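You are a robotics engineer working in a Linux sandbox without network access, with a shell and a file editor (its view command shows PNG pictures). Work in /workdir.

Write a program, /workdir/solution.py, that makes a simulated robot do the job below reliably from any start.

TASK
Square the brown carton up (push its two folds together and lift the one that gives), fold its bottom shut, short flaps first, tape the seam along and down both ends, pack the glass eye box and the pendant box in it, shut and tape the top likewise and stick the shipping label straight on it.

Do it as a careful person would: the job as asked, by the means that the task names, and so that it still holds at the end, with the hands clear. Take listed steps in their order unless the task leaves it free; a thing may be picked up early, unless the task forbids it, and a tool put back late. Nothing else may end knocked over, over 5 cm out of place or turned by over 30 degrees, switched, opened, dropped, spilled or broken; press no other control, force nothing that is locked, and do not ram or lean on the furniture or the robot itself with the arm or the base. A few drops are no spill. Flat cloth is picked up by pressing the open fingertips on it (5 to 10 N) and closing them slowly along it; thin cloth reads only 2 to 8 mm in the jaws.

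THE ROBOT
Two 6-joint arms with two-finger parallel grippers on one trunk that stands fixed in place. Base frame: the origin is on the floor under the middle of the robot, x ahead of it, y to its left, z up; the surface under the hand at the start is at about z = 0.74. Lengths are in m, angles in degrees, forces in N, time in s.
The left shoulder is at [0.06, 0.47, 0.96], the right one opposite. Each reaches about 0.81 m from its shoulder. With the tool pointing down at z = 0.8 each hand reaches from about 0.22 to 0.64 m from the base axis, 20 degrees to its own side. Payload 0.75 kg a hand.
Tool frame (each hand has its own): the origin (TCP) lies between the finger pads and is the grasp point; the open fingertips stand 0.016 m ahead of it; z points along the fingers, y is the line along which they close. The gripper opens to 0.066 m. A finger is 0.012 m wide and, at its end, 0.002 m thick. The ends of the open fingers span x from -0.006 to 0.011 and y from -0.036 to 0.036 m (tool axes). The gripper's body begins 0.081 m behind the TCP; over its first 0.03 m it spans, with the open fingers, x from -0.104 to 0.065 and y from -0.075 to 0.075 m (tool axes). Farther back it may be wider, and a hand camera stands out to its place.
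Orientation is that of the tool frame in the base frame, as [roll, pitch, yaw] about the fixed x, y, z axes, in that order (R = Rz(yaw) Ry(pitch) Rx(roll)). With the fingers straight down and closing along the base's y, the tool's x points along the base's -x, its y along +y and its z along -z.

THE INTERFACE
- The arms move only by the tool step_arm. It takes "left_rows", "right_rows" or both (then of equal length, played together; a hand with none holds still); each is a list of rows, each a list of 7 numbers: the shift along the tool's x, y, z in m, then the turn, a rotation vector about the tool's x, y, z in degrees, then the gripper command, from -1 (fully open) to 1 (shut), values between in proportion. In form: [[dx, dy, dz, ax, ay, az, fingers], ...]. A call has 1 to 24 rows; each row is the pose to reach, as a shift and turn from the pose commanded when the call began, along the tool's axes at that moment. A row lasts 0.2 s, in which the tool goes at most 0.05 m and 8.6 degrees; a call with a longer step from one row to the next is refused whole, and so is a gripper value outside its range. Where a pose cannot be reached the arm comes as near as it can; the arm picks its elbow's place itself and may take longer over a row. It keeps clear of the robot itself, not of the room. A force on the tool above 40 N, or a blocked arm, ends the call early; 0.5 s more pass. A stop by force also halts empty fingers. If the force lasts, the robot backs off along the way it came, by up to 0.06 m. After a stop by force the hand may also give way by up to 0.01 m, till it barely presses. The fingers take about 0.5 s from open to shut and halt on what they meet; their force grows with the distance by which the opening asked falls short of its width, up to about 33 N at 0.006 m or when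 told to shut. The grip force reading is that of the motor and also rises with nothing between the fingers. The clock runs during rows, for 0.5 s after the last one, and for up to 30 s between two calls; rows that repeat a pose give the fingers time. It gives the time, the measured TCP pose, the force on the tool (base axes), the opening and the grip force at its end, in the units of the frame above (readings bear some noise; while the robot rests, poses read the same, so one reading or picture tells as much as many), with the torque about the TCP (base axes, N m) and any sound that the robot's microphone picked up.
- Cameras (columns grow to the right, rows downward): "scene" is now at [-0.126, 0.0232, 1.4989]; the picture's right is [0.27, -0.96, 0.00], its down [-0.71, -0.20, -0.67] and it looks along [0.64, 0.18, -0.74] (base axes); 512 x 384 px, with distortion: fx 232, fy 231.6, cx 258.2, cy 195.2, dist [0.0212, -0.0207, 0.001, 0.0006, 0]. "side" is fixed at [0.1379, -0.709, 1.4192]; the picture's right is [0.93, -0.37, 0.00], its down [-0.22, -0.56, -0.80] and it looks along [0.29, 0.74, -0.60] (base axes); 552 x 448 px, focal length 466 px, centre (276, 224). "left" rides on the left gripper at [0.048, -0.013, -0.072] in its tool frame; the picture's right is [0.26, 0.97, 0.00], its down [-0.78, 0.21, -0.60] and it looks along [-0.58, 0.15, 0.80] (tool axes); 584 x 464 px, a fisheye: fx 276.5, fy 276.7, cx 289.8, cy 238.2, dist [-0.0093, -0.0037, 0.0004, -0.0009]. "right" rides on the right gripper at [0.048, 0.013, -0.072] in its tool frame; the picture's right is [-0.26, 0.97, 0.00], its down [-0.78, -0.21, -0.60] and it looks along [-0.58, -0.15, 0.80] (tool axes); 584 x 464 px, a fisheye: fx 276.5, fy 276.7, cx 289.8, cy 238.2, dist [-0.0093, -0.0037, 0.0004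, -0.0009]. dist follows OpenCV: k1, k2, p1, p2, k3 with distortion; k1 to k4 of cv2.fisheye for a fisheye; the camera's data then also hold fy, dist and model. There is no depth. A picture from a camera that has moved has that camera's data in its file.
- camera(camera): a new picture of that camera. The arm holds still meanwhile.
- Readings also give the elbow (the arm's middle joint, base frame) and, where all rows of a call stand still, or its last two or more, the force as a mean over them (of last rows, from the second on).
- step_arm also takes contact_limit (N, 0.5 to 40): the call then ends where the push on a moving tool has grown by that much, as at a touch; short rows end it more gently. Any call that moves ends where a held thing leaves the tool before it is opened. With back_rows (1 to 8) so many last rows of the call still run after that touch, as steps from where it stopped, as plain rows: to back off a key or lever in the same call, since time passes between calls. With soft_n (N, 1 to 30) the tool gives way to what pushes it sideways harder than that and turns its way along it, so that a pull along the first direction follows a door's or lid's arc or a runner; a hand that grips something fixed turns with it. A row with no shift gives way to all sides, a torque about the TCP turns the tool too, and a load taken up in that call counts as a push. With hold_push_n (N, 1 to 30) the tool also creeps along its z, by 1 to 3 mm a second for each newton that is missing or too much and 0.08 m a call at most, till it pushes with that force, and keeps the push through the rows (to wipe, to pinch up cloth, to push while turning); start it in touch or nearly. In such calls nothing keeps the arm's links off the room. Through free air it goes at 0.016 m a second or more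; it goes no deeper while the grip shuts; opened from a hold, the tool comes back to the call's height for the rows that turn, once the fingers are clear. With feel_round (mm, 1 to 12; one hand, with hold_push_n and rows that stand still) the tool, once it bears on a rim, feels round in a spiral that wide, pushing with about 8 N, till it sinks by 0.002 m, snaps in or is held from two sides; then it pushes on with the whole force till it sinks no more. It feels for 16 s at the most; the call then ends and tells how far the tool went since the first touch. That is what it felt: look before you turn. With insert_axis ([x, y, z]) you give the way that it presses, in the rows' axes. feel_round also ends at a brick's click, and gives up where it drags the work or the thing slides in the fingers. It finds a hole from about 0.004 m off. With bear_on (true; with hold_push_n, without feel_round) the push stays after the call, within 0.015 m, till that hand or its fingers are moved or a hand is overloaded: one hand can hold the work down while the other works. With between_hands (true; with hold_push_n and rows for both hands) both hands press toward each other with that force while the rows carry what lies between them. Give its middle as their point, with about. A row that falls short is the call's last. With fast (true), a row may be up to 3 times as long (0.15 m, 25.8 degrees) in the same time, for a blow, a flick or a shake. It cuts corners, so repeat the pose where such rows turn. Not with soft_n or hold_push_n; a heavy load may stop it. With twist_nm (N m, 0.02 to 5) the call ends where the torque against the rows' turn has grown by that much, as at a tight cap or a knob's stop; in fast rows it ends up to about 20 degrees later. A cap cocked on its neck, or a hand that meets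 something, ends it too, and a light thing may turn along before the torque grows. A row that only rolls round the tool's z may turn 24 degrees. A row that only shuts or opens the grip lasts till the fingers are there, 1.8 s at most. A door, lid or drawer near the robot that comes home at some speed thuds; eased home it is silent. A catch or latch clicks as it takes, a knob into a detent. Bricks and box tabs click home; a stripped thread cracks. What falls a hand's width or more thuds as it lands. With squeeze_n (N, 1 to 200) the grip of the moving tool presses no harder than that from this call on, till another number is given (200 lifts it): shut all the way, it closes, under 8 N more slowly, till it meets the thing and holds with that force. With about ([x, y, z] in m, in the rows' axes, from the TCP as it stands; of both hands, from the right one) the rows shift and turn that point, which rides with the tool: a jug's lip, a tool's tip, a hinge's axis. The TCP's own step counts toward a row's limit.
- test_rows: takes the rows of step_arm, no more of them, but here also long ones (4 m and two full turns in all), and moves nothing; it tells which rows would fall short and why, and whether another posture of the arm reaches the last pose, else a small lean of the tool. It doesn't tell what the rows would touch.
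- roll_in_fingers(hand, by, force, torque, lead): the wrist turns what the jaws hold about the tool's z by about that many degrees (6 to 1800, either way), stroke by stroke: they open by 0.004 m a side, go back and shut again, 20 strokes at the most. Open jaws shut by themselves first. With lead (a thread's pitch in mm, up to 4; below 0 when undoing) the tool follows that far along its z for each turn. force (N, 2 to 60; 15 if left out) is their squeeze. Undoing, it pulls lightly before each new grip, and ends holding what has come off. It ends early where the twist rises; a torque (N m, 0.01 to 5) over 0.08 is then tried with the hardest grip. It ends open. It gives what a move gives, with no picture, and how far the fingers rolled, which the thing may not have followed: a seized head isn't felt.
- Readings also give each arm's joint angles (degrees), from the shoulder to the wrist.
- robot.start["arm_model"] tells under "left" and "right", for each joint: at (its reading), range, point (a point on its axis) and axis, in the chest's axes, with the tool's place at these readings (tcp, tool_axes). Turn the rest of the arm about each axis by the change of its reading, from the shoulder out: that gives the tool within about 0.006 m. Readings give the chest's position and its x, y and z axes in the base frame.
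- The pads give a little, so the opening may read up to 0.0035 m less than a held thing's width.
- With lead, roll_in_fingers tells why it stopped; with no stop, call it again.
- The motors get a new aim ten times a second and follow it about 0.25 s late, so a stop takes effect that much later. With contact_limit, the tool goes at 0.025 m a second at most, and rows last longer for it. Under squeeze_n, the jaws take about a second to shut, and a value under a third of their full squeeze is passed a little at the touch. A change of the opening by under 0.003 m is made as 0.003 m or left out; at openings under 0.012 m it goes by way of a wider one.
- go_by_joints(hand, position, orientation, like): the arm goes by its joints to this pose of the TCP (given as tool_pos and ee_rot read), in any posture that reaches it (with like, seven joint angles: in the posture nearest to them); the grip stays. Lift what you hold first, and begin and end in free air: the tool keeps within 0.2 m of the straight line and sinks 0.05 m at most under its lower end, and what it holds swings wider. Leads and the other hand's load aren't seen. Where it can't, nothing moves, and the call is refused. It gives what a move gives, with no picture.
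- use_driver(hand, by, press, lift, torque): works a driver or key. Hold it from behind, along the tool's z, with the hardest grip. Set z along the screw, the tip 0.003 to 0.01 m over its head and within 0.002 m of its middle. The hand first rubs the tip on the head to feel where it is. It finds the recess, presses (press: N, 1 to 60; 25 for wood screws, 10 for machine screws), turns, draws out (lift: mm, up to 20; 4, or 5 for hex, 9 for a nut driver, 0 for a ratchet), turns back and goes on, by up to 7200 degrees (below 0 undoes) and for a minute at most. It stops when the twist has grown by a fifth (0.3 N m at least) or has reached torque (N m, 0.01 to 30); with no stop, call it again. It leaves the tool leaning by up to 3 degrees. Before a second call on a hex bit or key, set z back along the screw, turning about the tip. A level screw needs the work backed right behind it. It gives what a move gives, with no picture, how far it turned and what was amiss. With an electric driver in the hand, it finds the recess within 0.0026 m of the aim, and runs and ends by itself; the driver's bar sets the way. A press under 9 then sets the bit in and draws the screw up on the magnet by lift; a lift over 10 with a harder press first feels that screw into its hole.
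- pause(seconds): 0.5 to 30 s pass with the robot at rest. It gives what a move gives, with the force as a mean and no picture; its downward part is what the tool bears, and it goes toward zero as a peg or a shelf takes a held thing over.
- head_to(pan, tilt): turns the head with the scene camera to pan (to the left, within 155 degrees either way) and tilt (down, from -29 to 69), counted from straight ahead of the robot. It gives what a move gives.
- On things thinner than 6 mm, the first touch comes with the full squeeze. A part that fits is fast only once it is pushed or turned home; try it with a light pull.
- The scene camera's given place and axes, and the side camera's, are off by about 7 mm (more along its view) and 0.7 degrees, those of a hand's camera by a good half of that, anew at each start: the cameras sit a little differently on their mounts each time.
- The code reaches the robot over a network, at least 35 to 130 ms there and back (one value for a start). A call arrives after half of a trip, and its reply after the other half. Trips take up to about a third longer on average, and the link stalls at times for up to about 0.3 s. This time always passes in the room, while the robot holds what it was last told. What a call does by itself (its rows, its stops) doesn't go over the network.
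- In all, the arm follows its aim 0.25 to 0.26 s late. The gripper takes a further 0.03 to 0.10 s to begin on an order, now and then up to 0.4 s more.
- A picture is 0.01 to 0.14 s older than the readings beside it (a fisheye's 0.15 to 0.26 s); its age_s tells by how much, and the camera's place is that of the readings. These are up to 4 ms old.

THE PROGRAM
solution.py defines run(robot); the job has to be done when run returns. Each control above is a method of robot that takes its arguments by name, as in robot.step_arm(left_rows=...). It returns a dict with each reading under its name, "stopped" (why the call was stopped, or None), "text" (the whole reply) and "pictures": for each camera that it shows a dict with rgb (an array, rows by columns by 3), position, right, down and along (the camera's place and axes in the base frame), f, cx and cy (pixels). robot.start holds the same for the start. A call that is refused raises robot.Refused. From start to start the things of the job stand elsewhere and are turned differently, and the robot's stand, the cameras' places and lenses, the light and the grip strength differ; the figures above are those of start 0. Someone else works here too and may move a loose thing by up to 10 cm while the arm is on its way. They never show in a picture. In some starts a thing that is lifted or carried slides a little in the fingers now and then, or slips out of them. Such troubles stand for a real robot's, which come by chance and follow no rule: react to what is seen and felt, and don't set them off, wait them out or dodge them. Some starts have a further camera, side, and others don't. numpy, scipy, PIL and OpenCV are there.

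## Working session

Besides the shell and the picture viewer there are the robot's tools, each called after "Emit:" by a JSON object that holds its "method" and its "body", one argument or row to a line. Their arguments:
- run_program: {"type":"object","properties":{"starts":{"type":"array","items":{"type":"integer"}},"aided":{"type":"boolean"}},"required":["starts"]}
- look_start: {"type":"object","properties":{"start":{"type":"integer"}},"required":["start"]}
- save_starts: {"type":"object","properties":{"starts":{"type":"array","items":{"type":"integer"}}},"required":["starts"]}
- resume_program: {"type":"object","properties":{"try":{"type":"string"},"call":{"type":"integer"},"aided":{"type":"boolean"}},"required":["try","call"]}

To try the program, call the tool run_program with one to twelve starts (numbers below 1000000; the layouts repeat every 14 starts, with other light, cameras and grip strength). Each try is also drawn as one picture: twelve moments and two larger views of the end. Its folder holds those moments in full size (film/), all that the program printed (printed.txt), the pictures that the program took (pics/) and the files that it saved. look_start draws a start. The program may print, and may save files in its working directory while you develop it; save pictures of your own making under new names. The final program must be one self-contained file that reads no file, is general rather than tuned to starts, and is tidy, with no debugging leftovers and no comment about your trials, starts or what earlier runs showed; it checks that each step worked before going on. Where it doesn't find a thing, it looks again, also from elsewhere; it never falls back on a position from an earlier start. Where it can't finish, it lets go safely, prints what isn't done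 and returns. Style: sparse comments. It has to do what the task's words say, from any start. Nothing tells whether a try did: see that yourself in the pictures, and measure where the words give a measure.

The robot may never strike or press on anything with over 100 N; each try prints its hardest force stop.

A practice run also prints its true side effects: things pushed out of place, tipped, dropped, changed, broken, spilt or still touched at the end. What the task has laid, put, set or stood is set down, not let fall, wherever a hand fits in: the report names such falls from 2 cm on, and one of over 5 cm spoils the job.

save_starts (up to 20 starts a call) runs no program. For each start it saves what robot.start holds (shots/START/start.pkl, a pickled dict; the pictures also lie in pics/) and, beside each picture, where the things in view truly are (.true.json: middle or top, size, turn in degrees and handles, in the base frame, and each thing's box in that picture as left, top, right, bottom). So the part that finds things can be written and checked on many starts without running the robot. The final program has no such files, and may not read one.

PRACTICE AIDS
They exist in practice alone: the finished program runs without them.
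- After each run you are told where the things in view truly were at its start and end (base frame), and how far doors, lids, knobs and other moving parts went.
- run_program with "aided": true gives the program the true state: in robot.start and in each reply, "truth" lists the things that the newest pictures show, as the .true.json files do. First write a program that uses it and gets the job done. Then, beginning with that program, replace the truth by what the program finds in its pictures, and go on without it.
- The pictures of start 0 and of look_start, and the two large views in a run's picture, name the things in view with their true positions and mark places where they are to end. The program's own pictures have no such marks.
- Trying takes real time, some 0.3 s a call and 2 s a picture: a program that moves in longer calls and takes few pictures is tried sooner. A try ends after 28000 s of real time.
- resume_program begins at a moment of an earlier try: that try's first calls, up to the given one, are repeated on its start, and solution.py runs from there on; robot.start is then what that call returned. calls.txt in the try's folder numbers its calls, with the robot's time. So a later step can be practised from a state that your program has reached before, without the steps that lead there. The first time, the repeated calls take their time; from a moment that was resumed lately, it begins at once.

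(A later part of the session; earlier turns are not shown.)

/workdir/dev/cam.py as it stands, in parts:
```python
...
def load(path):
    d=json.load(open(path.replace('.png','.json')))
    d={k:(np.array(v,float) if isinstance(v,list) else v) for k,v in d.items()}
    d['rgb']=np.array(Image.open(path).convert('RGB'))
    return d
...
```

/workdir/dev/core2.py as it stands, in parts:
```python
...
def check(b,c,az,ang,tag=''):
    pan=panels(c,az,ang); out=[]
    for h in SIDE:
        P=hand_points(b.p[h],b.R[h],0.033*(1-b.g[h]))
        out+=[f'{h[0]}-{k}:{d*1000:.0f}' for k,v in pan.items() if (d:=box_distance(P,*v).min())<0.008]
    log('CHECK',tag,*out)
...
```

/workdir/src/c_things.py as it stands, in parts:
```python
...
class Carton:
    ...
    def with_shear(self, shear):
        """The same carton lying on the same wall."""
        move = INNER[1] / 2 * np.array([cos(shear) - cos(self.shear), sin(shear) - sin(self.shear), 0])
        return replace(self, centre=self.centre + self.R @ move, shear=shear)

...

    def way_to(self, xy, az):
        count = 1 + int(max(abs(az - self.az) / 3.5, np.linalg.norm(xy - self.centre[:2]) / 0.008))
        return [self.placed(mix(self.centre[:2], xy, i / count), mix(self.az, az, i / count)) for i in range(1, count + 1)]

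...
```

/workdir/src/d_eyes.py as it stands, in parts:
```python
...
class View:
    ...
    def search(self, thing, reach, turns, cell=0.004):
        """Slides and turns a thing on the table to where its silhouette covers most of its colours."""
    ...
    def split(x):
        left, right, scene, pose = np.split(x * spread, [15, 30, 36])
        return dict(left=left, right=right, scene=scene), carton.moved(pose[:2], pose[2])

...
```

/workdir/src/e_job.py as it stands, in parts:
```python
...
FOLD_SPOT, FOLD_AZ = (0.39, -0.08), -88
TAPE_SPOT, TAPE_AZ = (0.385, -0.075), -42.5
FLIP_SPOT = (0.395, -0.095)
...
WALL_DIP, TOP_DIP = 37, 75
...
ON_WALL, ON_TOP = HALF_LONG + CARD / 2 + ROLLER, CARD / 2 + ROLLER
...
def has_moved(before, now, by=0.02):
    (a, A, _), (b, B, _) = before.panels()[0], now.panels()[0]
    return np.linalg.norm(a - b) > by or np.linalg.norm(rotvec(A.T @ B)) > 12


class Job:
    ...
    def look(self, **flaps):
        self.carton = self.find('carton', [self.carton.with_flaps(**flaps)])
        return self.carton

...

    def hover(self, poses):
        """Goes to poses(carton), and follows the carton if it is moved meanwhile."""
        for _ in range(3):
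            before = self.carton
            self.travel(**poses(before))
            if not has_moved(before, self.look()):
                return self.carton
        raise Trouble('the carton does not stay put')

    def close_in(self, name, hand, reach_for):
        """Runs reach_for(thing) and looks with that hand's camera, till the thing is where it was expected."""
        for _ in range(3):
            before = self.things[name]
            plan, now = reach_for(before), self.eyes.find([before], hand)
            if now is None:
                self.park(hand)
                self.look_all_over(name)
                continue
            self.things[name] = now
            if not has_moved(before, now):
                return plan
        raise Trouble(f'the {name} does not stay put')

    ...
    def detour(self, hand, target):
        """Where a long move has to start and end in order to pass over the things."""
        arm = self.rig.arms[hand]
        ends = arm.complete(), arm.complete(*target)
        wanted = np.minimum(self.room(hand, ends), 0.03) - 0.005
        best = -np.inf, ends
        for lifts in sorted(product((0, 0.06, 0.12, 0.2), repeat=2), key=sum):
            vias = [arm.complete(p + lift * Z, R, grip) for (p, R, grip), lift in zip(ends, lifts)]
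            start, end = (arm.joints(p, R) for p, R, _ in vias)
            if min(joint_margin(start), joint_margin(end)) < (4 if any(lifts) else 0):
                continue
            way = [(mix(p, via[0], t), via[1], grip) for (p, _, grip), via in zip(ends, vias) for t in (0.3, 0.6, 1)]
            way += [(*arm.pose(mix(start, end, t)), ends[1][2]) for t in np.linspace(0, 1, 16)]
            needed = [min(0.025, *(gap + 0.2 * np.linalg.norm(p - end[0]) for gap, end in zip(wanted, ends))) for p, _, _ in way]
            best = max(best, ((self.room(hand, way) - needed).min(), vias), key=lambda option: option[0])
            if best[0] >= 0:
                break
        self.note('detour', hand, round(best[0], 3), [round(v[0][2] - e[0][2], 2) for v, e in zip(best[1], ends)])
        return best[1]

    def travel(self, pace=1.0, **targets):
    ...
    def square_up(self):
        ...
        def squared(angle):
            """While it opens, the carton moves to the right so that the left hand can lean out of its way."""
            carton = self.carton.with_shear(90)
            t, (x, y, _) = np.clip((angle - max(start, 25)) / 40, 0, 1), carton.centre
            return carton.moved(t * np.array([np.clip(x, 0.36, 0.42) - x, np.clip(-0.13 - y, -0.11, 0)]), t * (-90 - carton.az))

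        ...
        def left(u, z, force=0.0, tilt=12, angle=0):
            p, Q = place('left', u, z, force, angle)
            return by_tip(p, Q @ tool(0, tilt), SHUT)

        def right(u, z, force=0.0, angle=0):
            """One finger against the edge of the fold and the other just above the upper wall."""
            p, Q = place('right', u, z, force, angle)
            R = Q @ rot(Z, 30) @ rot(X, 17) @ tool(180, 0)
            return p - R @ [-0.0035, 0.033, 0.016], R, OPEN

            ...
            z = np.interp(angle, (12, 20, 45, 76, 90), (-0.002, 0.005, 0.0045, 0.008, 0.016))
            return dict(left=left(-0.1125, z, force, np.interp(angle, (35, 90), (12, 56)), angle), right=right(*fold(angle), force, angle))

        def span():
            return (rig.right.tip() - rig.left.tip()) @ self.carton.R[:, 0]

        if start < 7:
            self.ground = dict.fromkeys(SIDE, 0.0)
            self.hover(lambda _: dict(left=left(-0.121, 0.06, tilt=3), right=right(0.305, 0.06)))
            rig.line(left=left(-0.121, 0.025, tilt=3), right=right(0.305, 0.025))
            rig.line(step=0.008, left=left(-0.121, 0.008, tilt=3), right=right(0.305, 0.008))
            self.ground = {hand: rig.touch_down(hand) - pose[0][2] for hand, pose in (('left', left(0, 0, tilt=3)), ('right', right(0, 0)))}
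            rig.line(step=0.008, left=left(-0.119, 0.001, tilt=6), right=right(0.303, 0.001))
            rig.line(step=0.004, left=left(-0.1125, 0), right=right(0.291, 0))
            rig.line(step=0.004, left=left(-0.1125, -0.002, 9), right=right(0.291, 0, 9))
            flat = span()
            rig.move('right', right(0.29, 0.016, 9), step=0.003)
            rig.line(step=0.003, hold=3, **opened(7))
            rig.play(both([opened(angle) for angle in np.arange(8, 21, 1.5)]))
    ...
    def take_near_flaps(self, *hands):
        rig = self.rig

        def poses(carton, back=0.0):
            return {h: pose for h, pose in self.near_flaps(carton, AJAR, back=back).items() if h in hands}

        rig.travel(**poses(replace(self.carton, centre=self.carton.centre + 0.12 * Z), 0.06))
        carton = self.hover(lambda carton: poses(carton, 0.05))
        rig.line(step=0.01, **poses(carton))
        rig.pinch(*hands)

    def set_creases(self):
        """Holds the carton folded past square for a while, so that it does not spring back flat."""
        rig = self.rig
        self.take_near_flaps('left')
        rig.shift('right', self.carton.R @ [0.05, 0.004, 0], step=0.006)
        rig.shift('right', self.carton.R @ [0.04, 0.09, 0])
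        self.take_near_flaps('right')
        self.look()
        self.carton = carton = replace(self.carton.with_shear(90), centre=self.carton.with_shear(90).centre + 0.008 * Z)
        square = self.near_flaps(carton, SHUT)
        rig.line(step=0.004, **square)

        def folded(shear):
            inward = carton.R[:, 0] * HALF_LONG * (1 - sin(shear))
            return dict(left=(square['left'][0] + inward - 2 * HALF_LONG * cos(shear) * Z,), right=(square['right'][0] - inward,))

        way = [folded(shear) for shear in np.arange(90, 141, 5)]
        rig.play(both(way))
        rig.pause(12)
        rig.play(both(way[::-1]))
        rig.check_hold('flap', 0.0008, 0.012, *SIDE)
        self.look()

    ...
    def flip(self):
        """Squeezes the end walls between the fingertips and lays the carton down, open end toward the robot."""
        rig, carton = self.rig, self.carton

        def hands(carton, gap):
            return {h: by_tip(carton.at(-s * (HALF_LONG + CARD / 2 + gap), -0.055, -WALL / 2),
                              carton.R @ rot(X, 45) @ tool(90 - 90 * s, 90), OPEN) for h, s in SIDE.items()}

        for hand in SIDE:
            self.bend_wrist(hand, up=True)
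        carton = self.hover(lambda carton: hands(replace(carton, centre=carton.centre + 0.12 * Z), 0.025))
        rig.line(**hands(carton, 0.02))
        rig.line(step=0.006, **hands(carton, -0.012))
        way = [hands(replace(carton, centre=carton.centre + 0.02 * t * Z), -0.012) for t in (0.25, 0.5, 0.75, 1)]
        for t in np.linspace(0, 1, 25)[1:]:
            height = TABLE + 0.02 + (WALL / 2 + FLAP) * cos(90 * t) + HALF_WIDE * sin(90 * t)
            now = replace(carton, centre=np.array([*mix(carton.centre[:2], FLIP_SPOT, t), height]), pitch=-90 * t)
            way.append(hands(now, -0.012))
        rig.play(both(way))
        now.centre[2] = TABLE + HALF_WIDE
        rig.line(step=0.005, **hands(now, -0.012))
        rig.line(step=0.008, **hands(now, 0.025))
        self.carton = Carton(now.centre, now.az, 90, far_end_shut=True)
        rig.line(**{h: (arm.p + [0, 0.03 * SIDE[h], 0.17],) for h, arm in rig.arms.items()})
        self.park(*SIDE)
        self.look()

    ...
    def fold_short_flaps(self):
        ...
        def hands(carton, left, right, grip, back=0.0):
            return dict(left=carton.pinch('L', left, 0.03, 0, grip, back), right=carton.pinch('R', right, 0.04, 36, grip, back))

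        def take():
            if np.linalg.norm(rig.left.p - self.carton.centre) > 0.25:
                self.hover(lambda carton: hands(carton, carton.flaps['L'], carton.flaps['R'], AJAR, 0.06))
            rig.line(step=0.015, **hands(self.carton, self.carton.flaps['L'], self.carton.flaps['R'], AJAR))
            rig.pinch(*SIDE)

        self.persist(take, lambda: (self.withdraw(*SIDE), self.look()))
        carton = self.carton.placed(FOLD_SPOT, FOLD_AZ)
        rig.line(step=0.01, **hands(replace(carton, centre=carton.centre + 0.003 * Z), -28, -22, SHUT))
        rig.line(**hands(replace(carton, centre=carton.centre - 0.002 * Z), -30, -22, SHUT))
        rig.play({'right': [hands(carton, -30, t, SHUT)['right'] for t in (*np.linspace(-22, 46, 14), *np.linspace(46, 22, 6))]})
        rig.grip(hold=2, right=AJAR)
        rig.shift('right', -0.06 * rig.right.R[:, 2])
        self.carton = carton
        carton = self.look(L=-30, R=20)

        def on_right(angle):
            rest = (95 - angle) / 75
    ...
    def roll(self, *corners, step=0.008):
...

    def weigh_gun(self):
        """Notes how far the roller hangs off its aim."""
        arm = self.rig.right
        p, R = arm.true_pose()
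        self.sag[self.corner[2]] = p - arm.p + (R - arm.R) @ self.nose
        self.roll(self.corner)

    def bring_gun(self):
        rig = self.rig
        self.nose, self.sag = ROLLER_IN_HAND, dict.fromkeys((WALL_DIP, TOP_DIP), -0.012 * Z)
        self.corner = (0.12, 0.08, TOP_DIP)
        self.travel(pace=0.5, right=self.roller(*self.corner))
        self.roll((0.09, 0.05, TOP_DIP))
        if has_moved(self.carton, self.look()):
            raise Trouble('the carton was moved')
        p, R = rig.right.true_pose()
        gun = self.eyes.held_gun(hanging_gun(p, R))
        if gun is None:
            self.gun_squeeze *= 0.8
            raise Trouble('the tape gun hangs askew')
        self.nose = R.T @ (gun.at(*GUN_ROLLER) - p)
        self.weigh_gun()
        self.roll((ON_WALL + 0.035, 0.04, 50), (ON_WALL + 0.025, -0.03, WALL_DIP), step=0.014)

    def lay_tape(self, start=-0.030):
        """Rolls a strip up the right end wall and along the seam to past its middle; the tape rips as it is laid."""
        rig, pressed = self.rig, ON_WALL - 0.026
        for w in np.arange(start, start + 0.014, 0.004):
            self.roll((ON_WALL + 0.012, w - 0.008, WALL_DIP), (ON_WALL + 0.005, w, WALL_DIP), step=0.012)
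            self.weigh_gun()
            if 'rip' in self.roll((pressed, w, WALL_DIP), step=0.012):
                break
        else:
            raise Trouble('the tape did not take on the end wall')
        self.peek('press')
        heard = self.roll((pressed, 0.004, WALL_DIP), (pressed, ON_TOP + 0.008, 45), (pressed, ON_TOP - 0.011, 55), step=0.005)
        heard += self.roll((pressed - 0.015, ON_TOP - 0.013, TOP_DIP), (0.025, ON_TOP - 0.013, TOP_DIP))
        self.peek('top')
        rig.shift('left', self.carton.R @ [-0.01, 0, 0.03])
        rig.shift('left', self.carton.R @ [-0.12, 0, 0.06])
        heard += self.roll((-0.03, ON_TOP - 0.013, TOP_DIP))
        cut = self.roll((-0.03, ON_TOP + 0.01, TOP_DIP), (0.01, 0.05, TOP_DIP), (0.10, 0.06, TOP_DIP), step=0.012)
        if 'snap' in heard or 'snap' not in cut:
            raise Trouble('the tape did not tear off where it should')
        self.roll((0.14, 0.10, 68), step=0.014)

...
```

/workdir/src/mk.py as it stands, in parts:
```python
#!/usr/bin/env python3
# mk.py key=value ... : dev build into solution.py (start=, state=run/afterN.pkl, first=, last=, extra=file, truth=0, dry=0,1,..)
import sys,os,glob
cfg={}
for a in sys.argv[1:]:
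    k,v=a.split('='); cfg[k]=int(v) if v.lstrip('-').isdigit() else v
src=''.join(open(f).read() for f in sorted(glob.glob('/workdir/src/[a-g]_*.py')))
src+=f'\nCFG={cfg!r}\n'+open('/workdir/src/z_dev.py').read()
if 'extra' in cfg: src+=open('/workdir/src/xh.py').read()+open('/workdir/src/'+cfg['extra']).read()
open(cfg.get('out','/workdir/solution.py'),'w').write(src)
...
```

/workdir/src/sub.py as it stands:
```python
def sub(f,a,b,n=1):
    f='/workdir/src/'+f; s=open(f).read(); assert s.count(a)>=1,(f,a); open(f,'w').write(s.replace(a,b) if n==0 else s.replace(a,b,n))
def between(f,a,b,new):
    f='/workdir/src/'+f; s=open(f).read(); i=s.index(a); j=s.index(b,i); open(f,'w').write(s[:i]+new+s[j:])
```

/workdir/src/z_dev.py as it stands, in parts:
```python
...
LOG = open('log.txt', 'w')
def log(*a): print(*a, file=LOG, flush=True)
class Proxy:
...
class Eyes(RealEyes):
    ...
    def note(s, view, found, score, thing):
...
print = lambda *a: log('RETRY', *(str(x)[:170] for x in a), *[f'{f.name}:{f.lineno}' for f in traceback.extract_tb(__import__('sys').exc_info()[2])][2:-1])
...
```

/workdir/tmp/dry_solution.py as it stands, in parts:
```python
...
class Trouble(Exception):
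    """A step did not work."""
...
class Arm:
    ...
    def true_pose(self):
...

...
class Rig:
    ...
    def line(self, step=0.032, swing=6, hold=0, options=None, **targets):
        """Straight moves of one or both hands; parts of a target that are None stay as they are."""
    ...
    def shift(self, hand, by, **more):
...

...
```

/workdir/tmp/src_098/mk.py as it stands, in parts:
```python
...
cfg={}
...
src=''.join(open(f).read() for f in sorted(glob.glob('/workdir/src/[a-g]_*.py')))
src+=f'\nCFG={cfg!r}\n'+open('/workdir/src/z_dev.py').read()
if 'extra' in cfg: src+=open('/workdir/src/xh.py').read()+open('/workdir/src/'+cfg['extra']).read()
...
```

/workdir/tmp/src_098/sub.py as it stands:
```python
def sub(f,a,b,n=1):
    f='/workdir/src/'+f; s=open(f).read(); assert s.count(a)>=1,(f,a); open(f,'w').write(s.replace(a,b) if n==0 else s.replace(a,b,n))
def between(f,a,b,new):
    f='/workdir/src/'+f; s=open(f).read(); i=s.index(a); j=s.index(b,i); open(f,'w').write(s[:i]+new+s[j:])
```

```bash
cd /workdir/src; python3 - <<'E'
from sub import *
sub('z_dev.py',"def log(*a): print(*a, file=LOG, flush=True)","def log(*a): __import__('builtins').print(*a, file=LOG, flush=True)")
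sub('e_job.py',"self.note('detour', hand, round(best[0], 3), [round(v[0][2] - e[0][2], 2) for v, e in zip(best[1], ends)])","self.note('detour', hand[0], int(1000 * best[0]), *[int(100.1 * (v[0][2] - e[0][2])) for v, e in zip(best[1], ends)])")
E
time python3 mk.py out=/workdir/tmp/dry_solution.py dry=10 cc=1 | cut -c1-200; grep -E "RETRY|ERROR" /workdir/tmp/dry/log.txt | cut -c1-250;  grep -E "STEP|detour" /workdir/tmp/dry/log.txt | sed 's/NOTE detour//' | grep -vE " [0-9]+ 0 0$" | tr '\n' ';' | tr -s ' ' | cut -c1-2500
```

```text
[10] calls 666 t 1168 
  1:square_up: L table=-10@72, R table=-7@73, L pendant box=-6@83, L glass eye box=-5@84 
  1:take_near_flaps: L body-carton=-1@87 
  2:fold_short_flaps: R body-carton=-1@139, L body-carton=-1@134, hands=14@139 
  3:fold_long_flaps: L body-carton=4@153, R body-carton=-1@155, hands=15@155 
  5:take_gun: R table=-3@194 
  5:put_gun_back: R table=-3@225 
  7:take_gun: R table=-3@276 
  7:put_gun_back: R table=-3@307 
  8:take_near_flaps: L platform=9@360 
  8:stand_up: R jump=-25@363 
  9:pick_box: L glass eye box=-13@382 
  10:pick_box: L pendant box=-16@411, L label=0@407, L table=4@409 
  10:put_box_in: L body-carton=-2@426 
  11:fold_short_flaps: R body-carton=-2@453, R j6=7@433, L body-carton=-2@448, hands=15@453 
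  12:fold_long_flaps: L body-carton=4@467, R body-carton=-1@469, hands=15@469 
  13:to_tape_spot: L body-carton=1@497 
  14:take_gun: R table=-3@508 
  14:put_gun_back: R table=-3@538 
  15:slide_to: R j6=6@559, L platform=6@566, R jump=-23@558 
  16:take_gun: R table=-3@588 
  16:put_gun_back: R table=-3@618 
  17:take_label: L label=2@636 
  18:stick_label: hands=13@653, R ROWLONG=-1@661
STEP 0 <lambda>;STEP 1 erect; l -6 0 20; r -6 0 20;STEP 2 fold_short_flaps;STEP 3 fold_long_flaps;STEP 4 to_tape_spot; r 7 0 6;STEP 5 tape_half;STEP 6 half_turn;STEP 7 tape_half;STEP 8 turn_over; l -6 0 20; r -6 0 20;STEP 9 <lambda>;STEP 10 <lambda>;STEP 11 fold_short_flaps;STEP 12 fold_long_flaps;STEP 13 to_tape_spot; r 7 0 6;STEP 14 tape_half;STEP 15 half_turn; l 12 0 6;STEP 16 tape_half;STEP 17 take_label;STEP 18 stick_label;
real	0m52.585s
user	0m44.204s
sys	0m8.162s
```

```bash
cd /workdir; for s in 10 11; do grep -B6 -A12 "STEP 16" runs/098_start$s/log.txt | cut -c1-150; done;  grep -B3 -A14 "STEP 8" /workdir/tmp/dry/log.txt | cut -c1-150
```

```text
313 563s r(467,-463,762) e2,-3,7 r1 F-7,-1,18 w21.7  
314 564s r(466,-461,759) e5,-4,9 r1 F-5,-2,20 w21.7  
315 565s r(463,-461,757) e7,-5,11 r2 F-5,-2,22 w21.7  
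316 568s r(463,-461,757) e8,-5,11 r2 F-1,0,0 w51.8  
317 569s r(463,-461,897) e0,2,-1 r0 F1,0,-2 w51.8  
SAVED after15 call 317
STEP 16 <lambda>
318 573s l(390,86,983) e0,2,-1 r0 F0,-1,2 w66.0 r(371,-237,983) e0,1,0 r0 F0,0,-2 w65.7  
319 574s l(364,70,973) e-1,-1,-7 r1 F4,-4,0 w66.0 r(397,-222,973) e0,-1,5 r1 F-2,-2,-2 w65.7  
320 575s l(364,65,913) e-4,-10,25 r2 F-4,4,22 w66.0 r(397,-217,913) e0,-1,1 r0 F1,0,2 w65.7  
321 576s l(361,40,913) e2,-5,23 r3 F-6,8,18 w66.0 r(392,-190,913) e0,-1,1 r0 F-4,-3,0 w65.7  
322 579s l(441,16,913) e-12,-13,26 r2 F-10,6,17 w66.0 r(318,-175,913) e-1,0,-1 r0 F3,3,-1 w65.7  
323 580s l(465,42,913) e-13,-15,24 r2 F-1,-4,19 w66.0 r(305,-192,913) e0,-1,0 r0 F3,3,-1 w65.7  
324 582s l(468,46,973) e2,2,0 r0 F3,-1,-1 w66.0 r(302,-196,973) e1,0,0 r0 F-1,1,-3 w65.7  
  SEE 325 s q0.86/0.42 (388,-39,877) az-109.0 sh88.4 L90 R93 F87 K90 | STALE e4,36,1 a65.0 TRUE sh88 L90 R90 F90 K89 t90
326 584s l(397,123,983) e0,-1,-1 r1 F4,-3,1 w66.0 r(379,-200,983) e0,-1,2 r1 F-3,-2,-1 w65.7  
327 586s l(332,97,973) e0,1,-2 r1 F3,-4,0 w66.0 r(444,-174,973) e0,0,1 r0 F-5,-2,-2 w65.7  
328 587s l(335,93,913) e-1,1,0 r0 F0,0,2 w66.0 r(442,-170,913) e1,1,0 r0 F0,1,1 w65.7  
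329 588s l(343,72,913) e4,4,0 r1 F-2,6,0 w66.0 r(426,-143,913) e7,-9,-3 r1 F4,-2,1 w66.0  
300 576s r(537,-419,835) e-6,-1,-3 r1 F0,0,-3 w21.9  
301 578s r(537,-419,765) e-3,2,0 r0 F-2,0,3 w21.8  
302 579s r(540,-420,765) e-1,2,0 r0 F-4,-1,1 w21.8  
303 581s r(540,-420,765) e2,-1,2 r0 F-3,-1,1 w51.7  
304 582s r(540,-420,905) e1,-2,0 r0 F1,0,-2 w51.7  
SAVED after15 call 304
STEP 16 <lambda>
305 586s l(391,85,983) e2,2,-1 r0 F1,0,2 w65.6 r(373,-238,983) e-1,0,0 r1 F3,2,0 w65.6  
306 587s l(366,70,973) e0,-1,-8 r1 F4,-5,0 w65.6 r(397,-223,973) e-3,-1,2 r0 F-3,-1,-1 w65.6  
307 588s l(367,65,913) e-2,-12,25 r3 F-3,2,22 w66.0 r(397,-218,913) e1,-1,1 r0 F-1,0,2 w65.6  
308 590s l(363,39,913) e3,-4,23 r3 F-5,9,18 w66.0 r(392,-191,913) e2,0,2 r1 F-3,-2,1 w65.6  
309 593s l(441,16,913) e-7,-7,25 r2 F-10,8,18 w66.0 r(318,-175,913) e-1,-1,0 r0 F2,2,-1 w65.6  
310 595s l(465,42,913) e-7,-8,24 r2 F-9,7,17 w66.0 r(305,-192,913) e-1,-1,0 r0 F2,2,0 w65.6  
311 596s l(468,46,973) e2,3,-1 r0 F0,0,-2 w65.6 r(302,-196,973) e0,-3,0 r0 F0,0,-2 w65.6  
  SEE 312 s q0.88/0.53 (394,9,877) az-115.1 sh89.0 L93 R91 F86 K90 | e5,3,1 a-75.1 TRUE sh88 L90 R90 F90 K90 t90
313 599s l(403,171,983) e1,2,0 r1 F3,-3,0 w65.6 r(385,-152,983) e0,-1,1 r0 F-3,-2,0 w65.6  
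314 600s l(353,150,973) e-1,1,-2 r1 F3,-3,0 w65.6 r(435,-131,973) e0,-1,1 r0 F-4,-3,-1 w65.6  
315 601s l(354,146,913) e0,2,-1 r0 F1,-1,2 w65.6 r(434,-127,913) e-1,0,-1 r0 F-1,1,2 w65.6  
316 603s l(360,123,913) e3,6,-1 r1 F-3,6,1 w66.0 r(419,-99,913) e8,-10,1 r1 F-3,-5,0 w66.0  
309 544s r(473,-450,769) e5,0,6 r1 F0,0,-1 w52.0 # rip 
310 545s r(473,-450,909) e3,0,7 r1 F0,0,-1 w52.0 # rip 
SAVED after7 call 310
STEP 8 turn_over
  NOTE detour l 20 0 0
  NOTE detour r 24 0 0
311 549s l(394,87,983) e0,1,-9 r1 F0,0,-1 w66.0 r(376,-237,983) e0,2,7 r1 F0,0,-1 w66.0 # rip 
312 550s r(376,-237,983) e0,2,7 r1 F0,0,-1 w66.0 # rip 
  NOTE detour l 17 0 0
  NOTE detour r 17 0 0
313 551s l(369,71,973) e-1,1,-3 r0 F0,0,-1 w66.0 r(401,-221,973) e0,3,3 r1 F0,0,-1 w66.0 # rip 
315 552s l(370,66,913) e-3,1,-9 r1 F0,0,-1 w66.0 r(400,-216,913) e-3,0,-7 r1 F0,0,-1 w66.0 # rip 
316 554s l(366,40,913) e0,-2,-4 r1 F0,0,-1 w66.0 r(396,-189,913) e2,2,-2 r0 F0,0,-1 w66.0 # rip 
317 557s l(441,16,913) e2,2,-6 r1 F0,0,-1 w66.0 r(318,-175,913) e-2,-1,1 r0 F0,0,-1 w66.0 # rip 
318 558s l(465,42,913) e1,2,-6 r1 F0,0,-1 w66.0 r(305,-192,913) e-1,-2,1 r0 F0,0,-1 w66.0 # rip 
319 559s l(468,46,973) e1,1,12 r1 F0,0,-1 w66.0 r(302,-196,973) e2,0,6 r1 F0,0,-1 w66.0 # rip 
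  NOTE detour l 15 0 0
  NOTE detour r 8 0 0
```

```bash
cd /workdir; ls runs/098_start10 | grep -v pkl; cat runs/098_start10/printed.txt | cut -c1-300 | tail; python3 - <<'E'
import pickle,glob
for s in (10,11):
  for f in sorted(glob.glob(f'/workdir/runs/098_start{s}/see*.pkl')):
    n=int(f[-7:-4])
    if 265<n<330:
        try:
            T=pickle.load(open(f,'rb'))[1]
        except Exception as e: print(e); continue
        w=[T[k] for k in T if 'wall' in k or k=='brown carton']; w=max(w,key=lambda t:t['n'])
        c=T['brown carton']; print(s,n,c['centre'],c['yaw'],c['n'])
E
sed -n 305,320p runs/098_start10/calls.txt
```

```text
calls.txt
film
film.png
log.txt
pics
printed.txt
solution.py
10 266 [0.378, 0.019, 0.876] -174.0 258
10 271 [0.378, 0.019, 0.876] -174.0 258
10 277 [0.378, 0.019, 0.876] -174.0 258
10 288 [0.378, 0.019, 0.876] -174.0 258
10 289 [0.378, 0.019, 0.876] -174.0 258
10 295 [0.378, 0.019, 0.876] -174.0 258
10 297 [0.378, 0.019, 0.876] -174.0 258
10 299 [0.378, 0.019, 0.876] -174.0 258
10 301 [0.378, 0.019, 0.876] -174.0 258
10 305 [0.378, 0.019, 0.876] -174.0 258
10 325 [0.378, 0.019, 0.876] -174.0 258
11 277 [0.448, -0.017, 0.876] 136.0 277
11 278 [0.448, -0.017, 0.876] 136.0 278
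11 284 [0.446, -0.016, 0.878] 136.0 284
11 286 [0.436, -0.006, 0.88] 137.0 286
11 288 [0.436, -0.006, 0.88] 137.0 288
11 290 [0.426, 0.003, 0.883] 140.0 290
11 294 [0.337, 0.112, 0.889] 160.0 294
11 312 [0.451, 0.077, 0.876] 140.0 312
11 320 [0.409, 0.011, 0.876] 167.0 320
11 328 [0.386, -0.002, 0.876] -178.0 328
305 538.9 s camera
306 542.8 s step_arm
307 544.9 s step_arm
308 550.3 s step_arm
309 555.6 s step_arm
310 558.4 s step_arm
311 560.3 s step_arm
312 562.3 s step_arm
313 563.2 s step_arm
314 564.2 s step_arm
315 565.2 s step_arm
316 567.6 s step_arm
317 569.1 s step_arm
318 572.9 s step_arm
319 573.7 s step_arm
320 574.6 s step_arm
```

```bash
cd /workdir; cat tmp/pk.py; python3 tmp/pk.py 3 1.3 110,70,420,320 098_start11:278,286,288,290,294,312; grep -A24 "STEP 14" runs/098_start11/log.txt | cut -c1-140
```

```text
# pk.py cols scale x0,y0,x1,y1 run:n ... -> tmp/m.png
import sys,pickle,numpy as np,cv2
from PIL import Image,ImageDraw
cols,k=int(sys.argv[1]),float(sys.argv[2]); b=list(map(int,sys.argv[3].split(','))); ims=[]
for a in sys.argv[4:]:
    run,ns=a.split(':')
    for n in ns.split(','):
        p=pickle.load(open(f'/workdir/runs/{run}/see{int(n):03d}.pkl','rb'))[0]; im=np.array(p['rgb'])
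        if im.shape[1]==512: im=im[b[1]:b[3],b[0]:b[2]]; im=cv2.resize(im,None,fx=k,fy=k,interpolation=cv2.INTER_CUBIC)
        else: s=(b[2]-b[0])*k/im.shape[1]; im=cv2.resize(im,None,fx=s,fy=s,interpolation=cv2.INTER_AREA)
        im=Image.fromarray(im); ImageDraw.Draw(im).text((3,3),f'{run[9:]}:{n}',fill=(255,0,0)); ims.append(im)
w=max(i.width for i in ims);h=max(i.height for i in ims); W=Image.new('RGB',(w*min(cols,len(ims)),h*((len(ims)+cols-1)//cols)))
for i,m in enumerate(ims): W.paste(m,(i%cols*w,i//cols*h))
W.save('/workdir/tmp/m.png')
STEP 14 lay_tape
281 538s r(616,-274,992) e-1,0,-14 r1 F8,-1,-5 w21.6  
282 539s r(619,-270,997) e-2,-1,-14 r1 F-1,-1,-6 w21.6  
283 541s r(596,-249,997) e7,-18,-13 r2 F9,-3,-4 w21.6 # rip 
  GUN 284 press true 120,2,-37 dip39 | model 112,6,-33 | cmd 91,13,-15 | j1 -1.7 F8,4,-4 w21.6 c379,-82 az-44 F90 K90 rip
285 544s r(586,-239,1071) e0,-1,-12 r1 F2,0,-6 w21.6  
  GUN 286 hop true 117,2,15 dip46 | model 107,5,19 | cmd 104,10,33 | j1 -0.0 F1,2,-6 w21.6 c370,-73 az-43 F90 K90 
287 545s r(569,-224,1078) e2,-3,-12 r1 F7,0,-4 w21.6  
  GUN 288 down true 119,1,-3 dip56 | model 109,5,-1 | cmd 104,10,13 | j1 -0.3 F5,5,-4 w21.6 c370,-73 az-43 F90 K90 
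289 549s r(475,-140,1114) e14,-17,-10 r4 F9,0,-4 w23.8 # rip 
  GUN 290 top true 120,-6,-23 dip89 | model 80,-1,-11 | cmd 44,6,5 | j1 -2.0 F7,5,-4 w23.8 c364,-67 az-40 F90 K90 rip
291 550s l(321,-20,958) e-3,1,-4 r1 F1,-1,-2 w65.6  
292 552s l(233,61,1018) e-1,-1,0 r0 F3,-5,1 w65.6  
293 554s r(435,-103,1114) e10,-10,-8 r3 F8,2,-2 w21.9  
  GUN 294 end true 113,-96,-20 dip80 | model 102,-66,-13 | cmd 82,-53,-1 | j1 -1.4 F7,5,-2 w21.9 c303,25 az-20 F90 K90 
295 558s r(531,-191,1174) e1,-2,-8 r1 F-5,-2,-6 w21.9 # snap 
296 560s r(608,-261,1197) e2,-5,-7 r1 F-7,-1,-8 w21.9  
SAVED after14 call 296
STEP 15 put_gun_back
299 574s r(537,-419,1045) e-2,1,-11 r2 F6,1,-3 w21.9  
300 576s r(537,-419,835) e-6,-1,-3 r1 F0,0,-3 w21.9  
301 578s r(537,-419,765) e-3,2,0 r0 F-2,0,3 w21.8  
302 579s r(540,-420,765) e-1,2,0 r0 F-4,-1,1 w21.8  
303 581s r(540,-420,765) e2,-1,2 r0 F-3,-1,1 w51.7  
304 582s r(540,-420,905) e1,-2,0 r0 F1,0,-2 w51.7  
```

View /workdir/tmp/m.png

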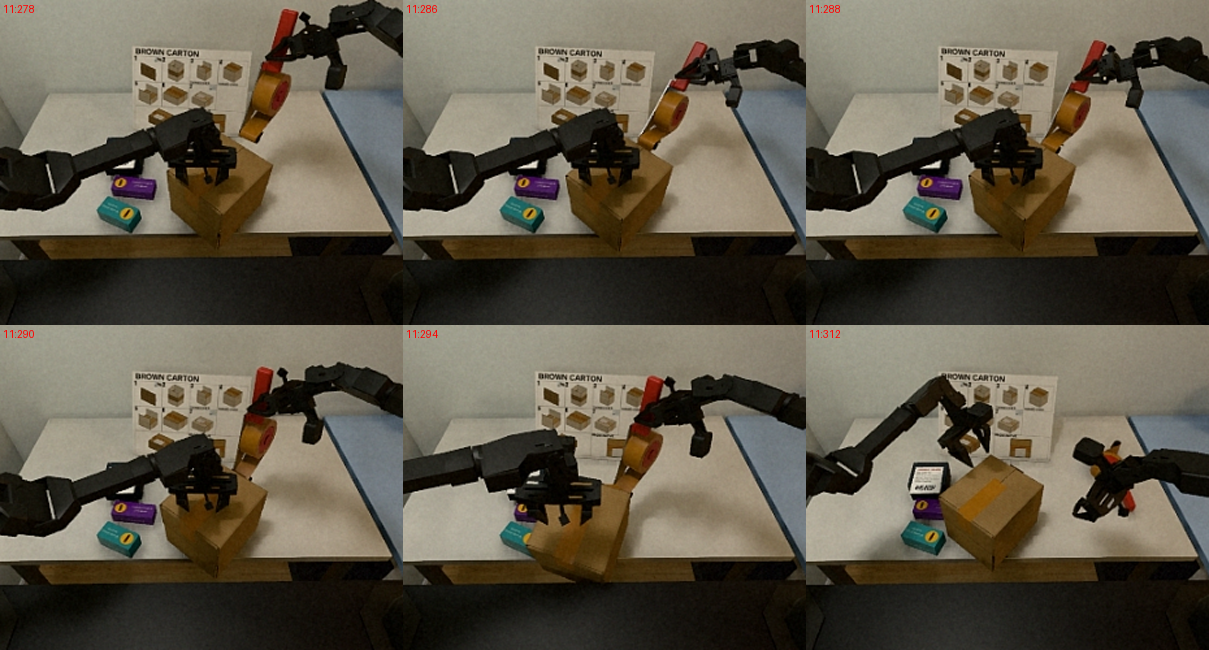

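```bash
cd /workdir; python3 - <<'E'
import re,glob
for f in sorted(glob.glob('runs/09[58]_start*/log.txt')):
    out=None
    for l in open(f):
        m=re.search(r'SEE \d+ s q1.00.* e(\S+) vs',l)
        if m: out=f"{f[5:16]:12}vis e{m[1]:10}"
        m=re.search(r'SEE \d+ s q\S+ \((\d+),(-?\d+),',l)
        if m and 'Gun' not in l: c0=(int(m[1]),int(m[2]))
        m=re.search(r'GUN \d+ (\w+) true (\S+) dip(\d+) \| model (\S+) \| cmd (\S+) .* F(\S+) w\S+ c(\S+) az',l)
        if m and out:
            t,mo,cm,c=[list(map(int,m[i].split(','))) for i in (2,4,5,7)]
            slide=((c0[0]-c[0])-(c0[1]-c[1]))*0.707
            if m[1] in('press','hop','down'): out+=f"| {m[1][0]} t{t[0]},{t[2]} m{mo[0]},{mo[2]} s{slide:.0f} "
            if m[1]=='top': out+=f"| top t{t[0]},{t[1]},{t[2]}"
            if m[1]=='end': print(out,f"| end t{t[0]},{t[1]}")
E
```

```text
095_start0/ vis e-7,-5,2   | p t120,-41 m116,-33 s0 | h t102,13 m94,23 s0 | d t94,14 m89,17 s0 | top t28,7,13 | end t-28,3
095_start0/ vis e-7,-6,1   | p t120,-43 m115,-34 s-1 | h t101,13 m95,23 s-1 | d t95,14 m90,17 s-1 | top t27,9,13 | end t-29,5
095_start0/ vis e2,2,-3    | p t119,-33 m119,-33 s0 | h t97,17 m95,20 s0 | d t92,13 m93,12 s0 | top t22,5,12 | end t-34,5
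095_start0/ vis e0,1,-2    | p t120,-35 m120,-34 s0 | h t98,15 m94,20 s0 | d t92,13 m93,11 s0 | top t21,4,14 | end t-35,2
095_start1/ vis e7,-33,1   | p t105,-43 m111,-33 s14 | h t85,11 m90,23 s14 | d t79,9 m85,15 s14 | top t15,73,12 | end t-35,52
095_start1/ vis e0,-6,-1   | p t120,-39 m117,-33 s1 | h t99,16 m96,22 s2 | d t92,14 m93,14 s2 | top t23,4,14 | end t-33,-3
098_start10 vis e-9,-10,1  | p t120,-41 m112,-32 s-4 | p t119,-39 m109,-28 s-4 | h t116,6 m98,25 s-4 | d t115,7 m105,12 s-4 | top t117,8,5 | end t116,-21
098_start10 vis e11,56,1   | p t43,-65 m65,-32 s-2 | h t43,-3 m60,24 s-2 | d t47,-17 m59,1 s-2 | top t47,-136,-12 | end t-17,-55
098_start11 vis e-4,5,-2   | p t120,-37 m111,-34 s-6 | h t100,15 m88,23 s-5 | d t91,15 m84,14 s-5 | top t22,0,14 | end t-35,-1
098_start11 vis e-9,2,0    | p t120,-37 m112,-33 s-2 | h t117,15 m107,19 s11 | d t119,-3 m109,-1 s11 | top t120,-6,-23 | end t113,-96
098_start4/ vis e-3,-5,-1  | p t119,-36 m114,-33 s-4 | h t98,20 m92,23 s-4 | d t93,14 m89,13 s-4 | top t24,5,13 | end t-33,5
098_start4/ vis e20,58,2   | p t39,-67 m73,-33 s0 | h t33,-8 m59,20 s0 | d t34,-5 m60,15 s0 | top t-8,-73,9 | end t-44,-29
098_start4/ vis e0,-3,-2   | p t120,-36 m117,-35 s-2 | h t96,17 m92,19 s-2 | d t91,13 m89,11 s-2 | top t21,5,13 | end t-36,2
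098_start5/ vis e-4,-5,-3  | p t119,-36 m112,-32 s-4 | h t100,20 m91,24 s-4 | d t94,15 m89,14 s-4 | top t24,3,13 | end t-31,0
098_start9/ vis e-5,-1,-1  | p t120,-36 m114,-34 s-2 | h t99,21 m93,24 s-3 | d t94,13 m88,15 s-3 | top t27,5,14 | end t-30,1
098_start9/ vis e-5,-1,-1  | p t120,-38 m114,-35 s-1 | h t103,19 m96,24 s-1 | d t95,13 m91,14 s-1 | top t24,-1,14 | end t-31,0
098_start9/ vis e0,-1,-3   | p t119,-35 m115,-35 s-2 | h t98,17 m93,19 s-2 | d t93,13 m90,12 s-2 | top t23,5,12 | end t-34,4
098_start9/ vis e1,-3,-4   | p t118,-30 m115,-33 s-3 | h t97,22 m93,22 s-3 | d t90,14 m89,10 s-3 | top t19,5,13 | end t-36,4
```

```bash
cd /workdir; for st in 9 14; do grep -A17 "STEP $st " runs/098_start10/log.txt | grep -v GUN | cut -c1-100; done; grep -h -A14 "STEP 9 " runs/098_start{9,5}/log.txt | grep -v GUN | cut -c1-100;  python3 tmp/pk.py 4 3 230,130,340,230 098_start10:$(grep -A17 "STEP 9 " runs/098_start10/log.txt | grep GUN | awk '{print $2}' | sed -n 2,5p | paste -sd,)
```

```text
STEP 9 lay_tape
204 373s r(626,-289,993) e0,0,-16 r2 F9,0,-6 w21.7  
205 374s r(629,-284,998) e-2,-1,-17 r1 F-2,-2,-5 w21.7  
206 375s r(607,-263,998) e8,-19,-13 r2 F10,-3,-5 w21.7  
208 376s r(629,-284,1002) e1,-4,-15 r2 F6,0,-4 w21.7  
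209 377s r(626,-281,1003) e-1,-1,-16 r2 F9,0,-5 w21.7  
210 378s r(604,-260,1003) e8,-21,-13 r3 F11,-3,-4 w22.0 # rip 
212 381s r(594,-250,1074) e5,-8,-11 r1 F3,-1,-6 w22.6 # rip 
214 383s r(578,-236,1082) e7,-15,-4 r2 F10,-2,0 w22.0  
216 386s r(487,-149,1120) e19,-26,9 r6 F9,-3,6 w24.5  
218 388s l(332,-15,956) e3,-1,1 r1 F4,-8,0 w66.0  
219 389s l(246,69,1016) e2,2,-2 r0 F3,-4,1 w66.0  
220 391s r(447,-111,1120) e6,-5,-12 r2 F7,3,-3 w22.0  
STEP 14 lay_tape
292 524s r(619,-279,991) e0,0,-15 r1 F9,0,-5 w21.7  
293 525s r(622,-275,994) e-1,-1,-13 r1 F-2,-2,-5 w21.7  
294 526s r(599,-254,994) e5,-15,-13 r2 F10,-2,-4 w21.7 # rip 
296 529s r(588,-245,1069) e2,0,-10 r1 F5,0,-5 w21.7  
298 530s r(572,-231,1078) e2,-4,-14 r2 F8,0,-4 w21.7  
300 534s r(478,-147,1116) e14,-17,-11 r5 F9,0,-3 w24.8 # rip 
302 535s l(321,-20,957) e0,1,-3 r1 F0,-1,-3 w66.0  
303 537s l(232,61,1017) e0,-1,-1 r0 F2,-5,0 w66.0  
304 539s r(437,-110,1116) e9,-8,-10 r3 F8,3,-2 w22.0  
306 543s r(534,-197,1177) e0,-2,-6 r1 F-5,-1,-7 w22.0 # snap 
307 545s r(611,-267,1198) e3,-3,-9 r1 F-8,-1,-8 w22.0  
SAVED after14 call 307
STEP 9 lay_tape
204 376s r(619,-297,998) e-1,-3,-13 r2 F6,0,-5 w21.6  
205 377s r(621,-290,1002) e-2,-1,-16 r2 F1,-1,-6 w21.6  
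206 378s r(599,-268,1002) e8,-21,-11 r3 F10,-4,-5 w21.6 # rip 
208 381s r(589,-258,1078) e2,-2,-11 r1 F1,0,-8 w21.6 # rip 
210 383s r(572,-242,1087) e1,-2,-5 r2 F6,0,0 w21.6  
212 387s r(481,-153,1126) e1,-3,-2 r1 F5,1,2 w21.6 # rip, rip 
214 388s l(333,-16,956) e1,-1,2 r0 F3,-7,0 w65.8  
215 389s l(248,69,1016) e1,-1,-1 r0 F2,-5,0 w65.8  
216 391s r(442,-114,1126) e-1,-1,-2 r2 F4,2,1 w21.6 # rip 
--
STEP 9 lay_tape
208 390s r(616,-296,998) e0,-1,-14 r1 F8,0,-5 w21.8  
209 391s r(617,-292,1002) e-1,0,-18 r1 F1,1,-7 w21.8  
210 392s r(595,-270,1002) e7,-20,-11 r3 F10,-4,-5 w21.8 # rip 
212 395s r(585,-259,1077) e1,-1,-12 r1 F1,-1,-6 w21.8 # rip 
214 397s r(568,-243,1085) e2,-1,-5 r1 F6,0,-1 w21.8  
216 401s r(477,-152,1121) e1,-1,-2 r1 F4,3,0 w21.8 # rip, rip 
218 402s l(333,-16,956) e2,-1,5 r1 F5,-8,1 w65.8  
219 403s l(248,69,1016) e2,-2,0 r0 F1,-4,1 w65.8  
220 405s r(438,-114,1121) e1,0,-2 r1 F4,3,1 w21.8 # rip 
```

View /workdir/tmp/m.png

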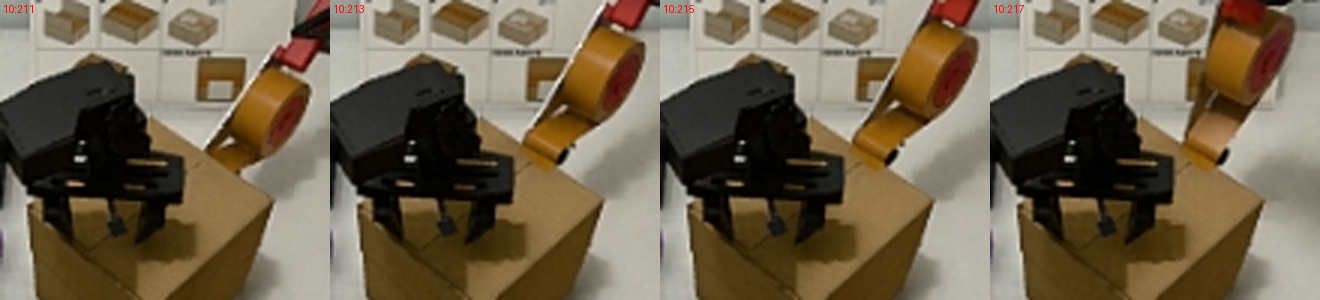

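```bash
cd /workdir/src; python3 - <<'E'
from sub import *
between('e_job.py',"        heard = self.roll((pressed, 0.004, WALL_DIP)","        rig.shift('left', self.carton.R @ [-0.01, 0, 0.03])",'''        heard = self.roll((pressed, 0, WALL_DIP), step=0.005)
        for hop in ON_TOP + np.array([0.015, 0.027, 0.04]):
            wall = min(self.roller_reached(), ON_WALL - 0.005)
            self.peek('rim')
            heard += self.roll((wall - 0.008, hop, 43), (wall - 0.021, hop, 47), step=0.005)
            self.peek('hop')
            heard += self.roll((wall - 0.021, ON_TOP - 0.011, 55), step=0.005)
            self.peek('down')
            heard += self.roll((wall - 0.036, ON_TOP - 0.013, TOP_DIP), (0.025, ON_TOP - 0.013, TOP_DIP))
            self.peek('top')
            if self.roller_reached() < 0.042:
                break
            heard += self.roll((pressed, 0, WALL_DIP))
            self.look()
        else:
            raise Trouble('the roller does not get over the rim')
''')
sub('e_job.py',"    def weigh_gun(self):",'''    def roller_reached(self):
        p, R = self.rig.right.true_pose()
        return (p + R @ self.nose - self.carton.centre) @ self.carton.R[:, 0]

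    def weigh_gun(self):''')
sub('e_job.py',"np.clip(-0.13 - y, -0.11, 0)","np.clip(-0.17 - y, -0.11, 0)")
between('e_job.py',"    def hover(self, poses):","    def close_in",'''    def hover(self, poses, by_way_of=None):
        """Goes to poses(carton), and follows the carton if it is moved meanwhile."""
        for _ in range(3):
            before = self.carton
            if by_way_of:
                self.travel(**by_way_of(before))
                self.rig.line(**poses(before))
            else:
                self.travel(**poses(before))
            if not has_moved(before, self.look()):
                return self.carton
        raise Trouble('the carton does not stay put')

''')
sub('e_job.py','''        rig.travel(**poses(replace(self.carton, centre=self.carton.centre + 0.12 * Z), 0.06))
        carton = self.hover(lambda carton: poses(carton, 0.05))
''','''        carton = self.hover(lambda carton: poses(carton, 0.05), lambda carton: poses(carton.raised(0.12), 0.06))
''')
sub('e_job.py','''        carton = self.hover(lambda carton: hands(replace(carton, centre=carton.centre + 0.12 * Z), 0.025))
        rig.line(**hands(carton, 0.02))
''','''        carton = self.hover(lambda carton: hands(carton, 0.025), lambda carton: hands(carton.raised(0.12), 0.025))
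''')
sub('e_job.py',"replace(carton, centre=carton.centre + 0.02 * t * Z)","carton.raised(0.02 * t)")
sub('e_job.py',"replace(carton, centre=carton.centre + 0.003 * Z)","carton.raised(0.003)")
sub('e_job.py',"replace(carton, centre=carton.centre - 0.002 * Z)","carton.raised(-0.002)")
sub('e_job.py',"replace(self.carton.with_shear(90), centre=self.carton.with_shear(90).centre + 0.008 * Z)","self.carton.with_shear(90).raised(0.008)")
sub('c_things.py',"    def way_to(self","    def raised(self, by):\n        return replace(self, centre=self.centre + by * Z)\n\n    def way_to(self")
sub('e_job.py',"self.hover(lambda _: dict(left=left(-0.121, 0.06, tilt=3), right=right(0.305, 0.06)))\n            rig.line(left=left(-0.121, 0.025, tilt=3), right=right(0.305, 0.025))\n","self.hover(lambda _: dict(left=left(-0.121, 0.05, tilt=3), right=right(0.305, 0.05)))\n            rig.line(left=left(-0.121, 0.025, tilt=3), right=right(0.305, 0.025))\n")
E
cd ..; time W=330 ./dr '[0-9]+:[a-z_]*' cc=0 | sed -E 's/(L|R) (glass eye box|pendant box)=-1[0-9]@[0-9]+,?//g; s/hands=1[3-9]@[0-9]+,?//g' > tmp/o.txt; for s in $(seq 0 13); do echo -n "[$s] "; cat tmp/dry_$s.txt | sed -E 's/[LR] table=-?[0-9]+@[0-9]+,?//g; s/hands=1[3-9]@[0-9]+,?//g; s/(pick_box:) L [a-z ]+=-1[0-9]@[0-9]+,?/\1/; s/R ROWLONG=-1@[0-9]+//; s/[LR] (jump=-2[0-7]|j6=[5-7]|platform=[6-9])@[0-9]+,?//g; s/@[0-9]+//g' | grep '=\|ERR\|Err' | tr -d '\n' | tr -s ' ' | cut -c1-260; echo; done | grep -v '^$'
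```

```text
[0]  1:square_up: L label=2, 10:pick_box: L label=1, 17:take_label: L label=2 
[1]  17:take_label: L label=2 
[2]  1:take_near_flaps: L platform=4, R platform=5 5:put_gun_back: R jump=-29 7:put_gun_back: R jump=-29 9:pick_box: L glass eye box=-24, L platform=10 14:put_gun_back: R jump=-29 16:put_gun_back: R jump=-29 17:take_label: L label=2 
[3]  1:square_up: L glass eye box=4, L pendant box=6 17:take_label: L label=3 
[4]  1:square_up: R j6=8, L pendant box=7 10:pick_box: L label=3, 17:take_label: L label=2 
[5]  17:take_label: L label=2 
[6]  1:square_up: R tape gun=-2, L label=6 17:take_label: L label=2 
[7]  1:square_up: L label=2, 9:pick_box: L glass eye box=-24 17:take_label: L label=2 
[8]  1:square_up: L pendant box=-2, L label=2, 9:pick_box: L glass eye box=-24 10:pick_box: L label=-0, 17:take_label: L label=2 
[9]  1:square_up: L pendant box=-5, L label=2, 1:take_near_flaps: L platform=2, 1:set_creases: L platform=10 5:bring_gun: R leaflet=-5 5:lay_tape: R leaflet=-1 7:bring_gun: R leaflet=-5 7:lay_tape: R leaflet=-1 8:flip: L label=6 9:pick_box: L glass eye box=-25 10:
[10]  10:pick_box: L label=0, 17:take_label: L label=2 
[11]  1:square_up: R tape gun=-0 9:pick_box: L glass eye box=-22 10:pick_box: L label=-0, L pendant box=-19, 17:take_label: L label=2 
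[12]  1:square_up: L pendant box=-2, L label=2, 10:pick_box: L label=-0, 17:take_label: L label=2 
[13]  1:square_up: L label=2 1:take_near_flaps: L platform=4, 10:pick_box: L pendant box=-20, L label=1 17:take_label: L label=1 
real	4m48.780s
user	7m23.685s
sys	1m56.217s
```

```bash
cd /workdir/src; python3 - <<'E'
from sub import *
sub('e_job.py',"TAPE_SPOT, TAPE_AZ = (0.385, -0.075), -42.5","TAPE_SPOT, TAPE_AZ = (0.375, -0.075), -43.5")
sub('e_job.py',"self.roll((ON_WALL + 0.035, 0.04, 50), (ON_WALL + 0.025, -0.03, WALL_DIP), step=0.014)","self.roll((ON_WALL + 0.028, 0.035, 55), (ON_WALL + 0.02, -0.03, WALL_DIP), step=0.014)")
E
python3 mk.py out=/workdir/tmp/dry_solution.py dry=9 | grep -E "leaflet|j7|platform|ERR" | cut -c1-200; python3 mk.py peek=1
```

```text
  1:take_near_flaps: L platform=2@91, R platform=8@99 
  1:set_creases: L platform=10@105 
  5:bring_gun: R leaflet=5@205 
  5:lay_tape: R leaflet=7@207 
  7:bring_gun: R leaflet=5@286 
  7:lay_tape: R leaflet=7@288 
  8:take_near_flaps: L platform=9@357 
  10:pick_box: L pendant box=-14@408, L table=2@406, L platform=10@406 
  14:bring_gun: R leaflet=-3@518 
  14:lay_tape: R leaflet=-3@519 
  15:slide_to: R j6=5@557, L platform=4@564, R jump=-26@556 
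  16:bring_gun: R leaflet=-3@599 
  16:lay_tape: R leaflet=-3@600 
```

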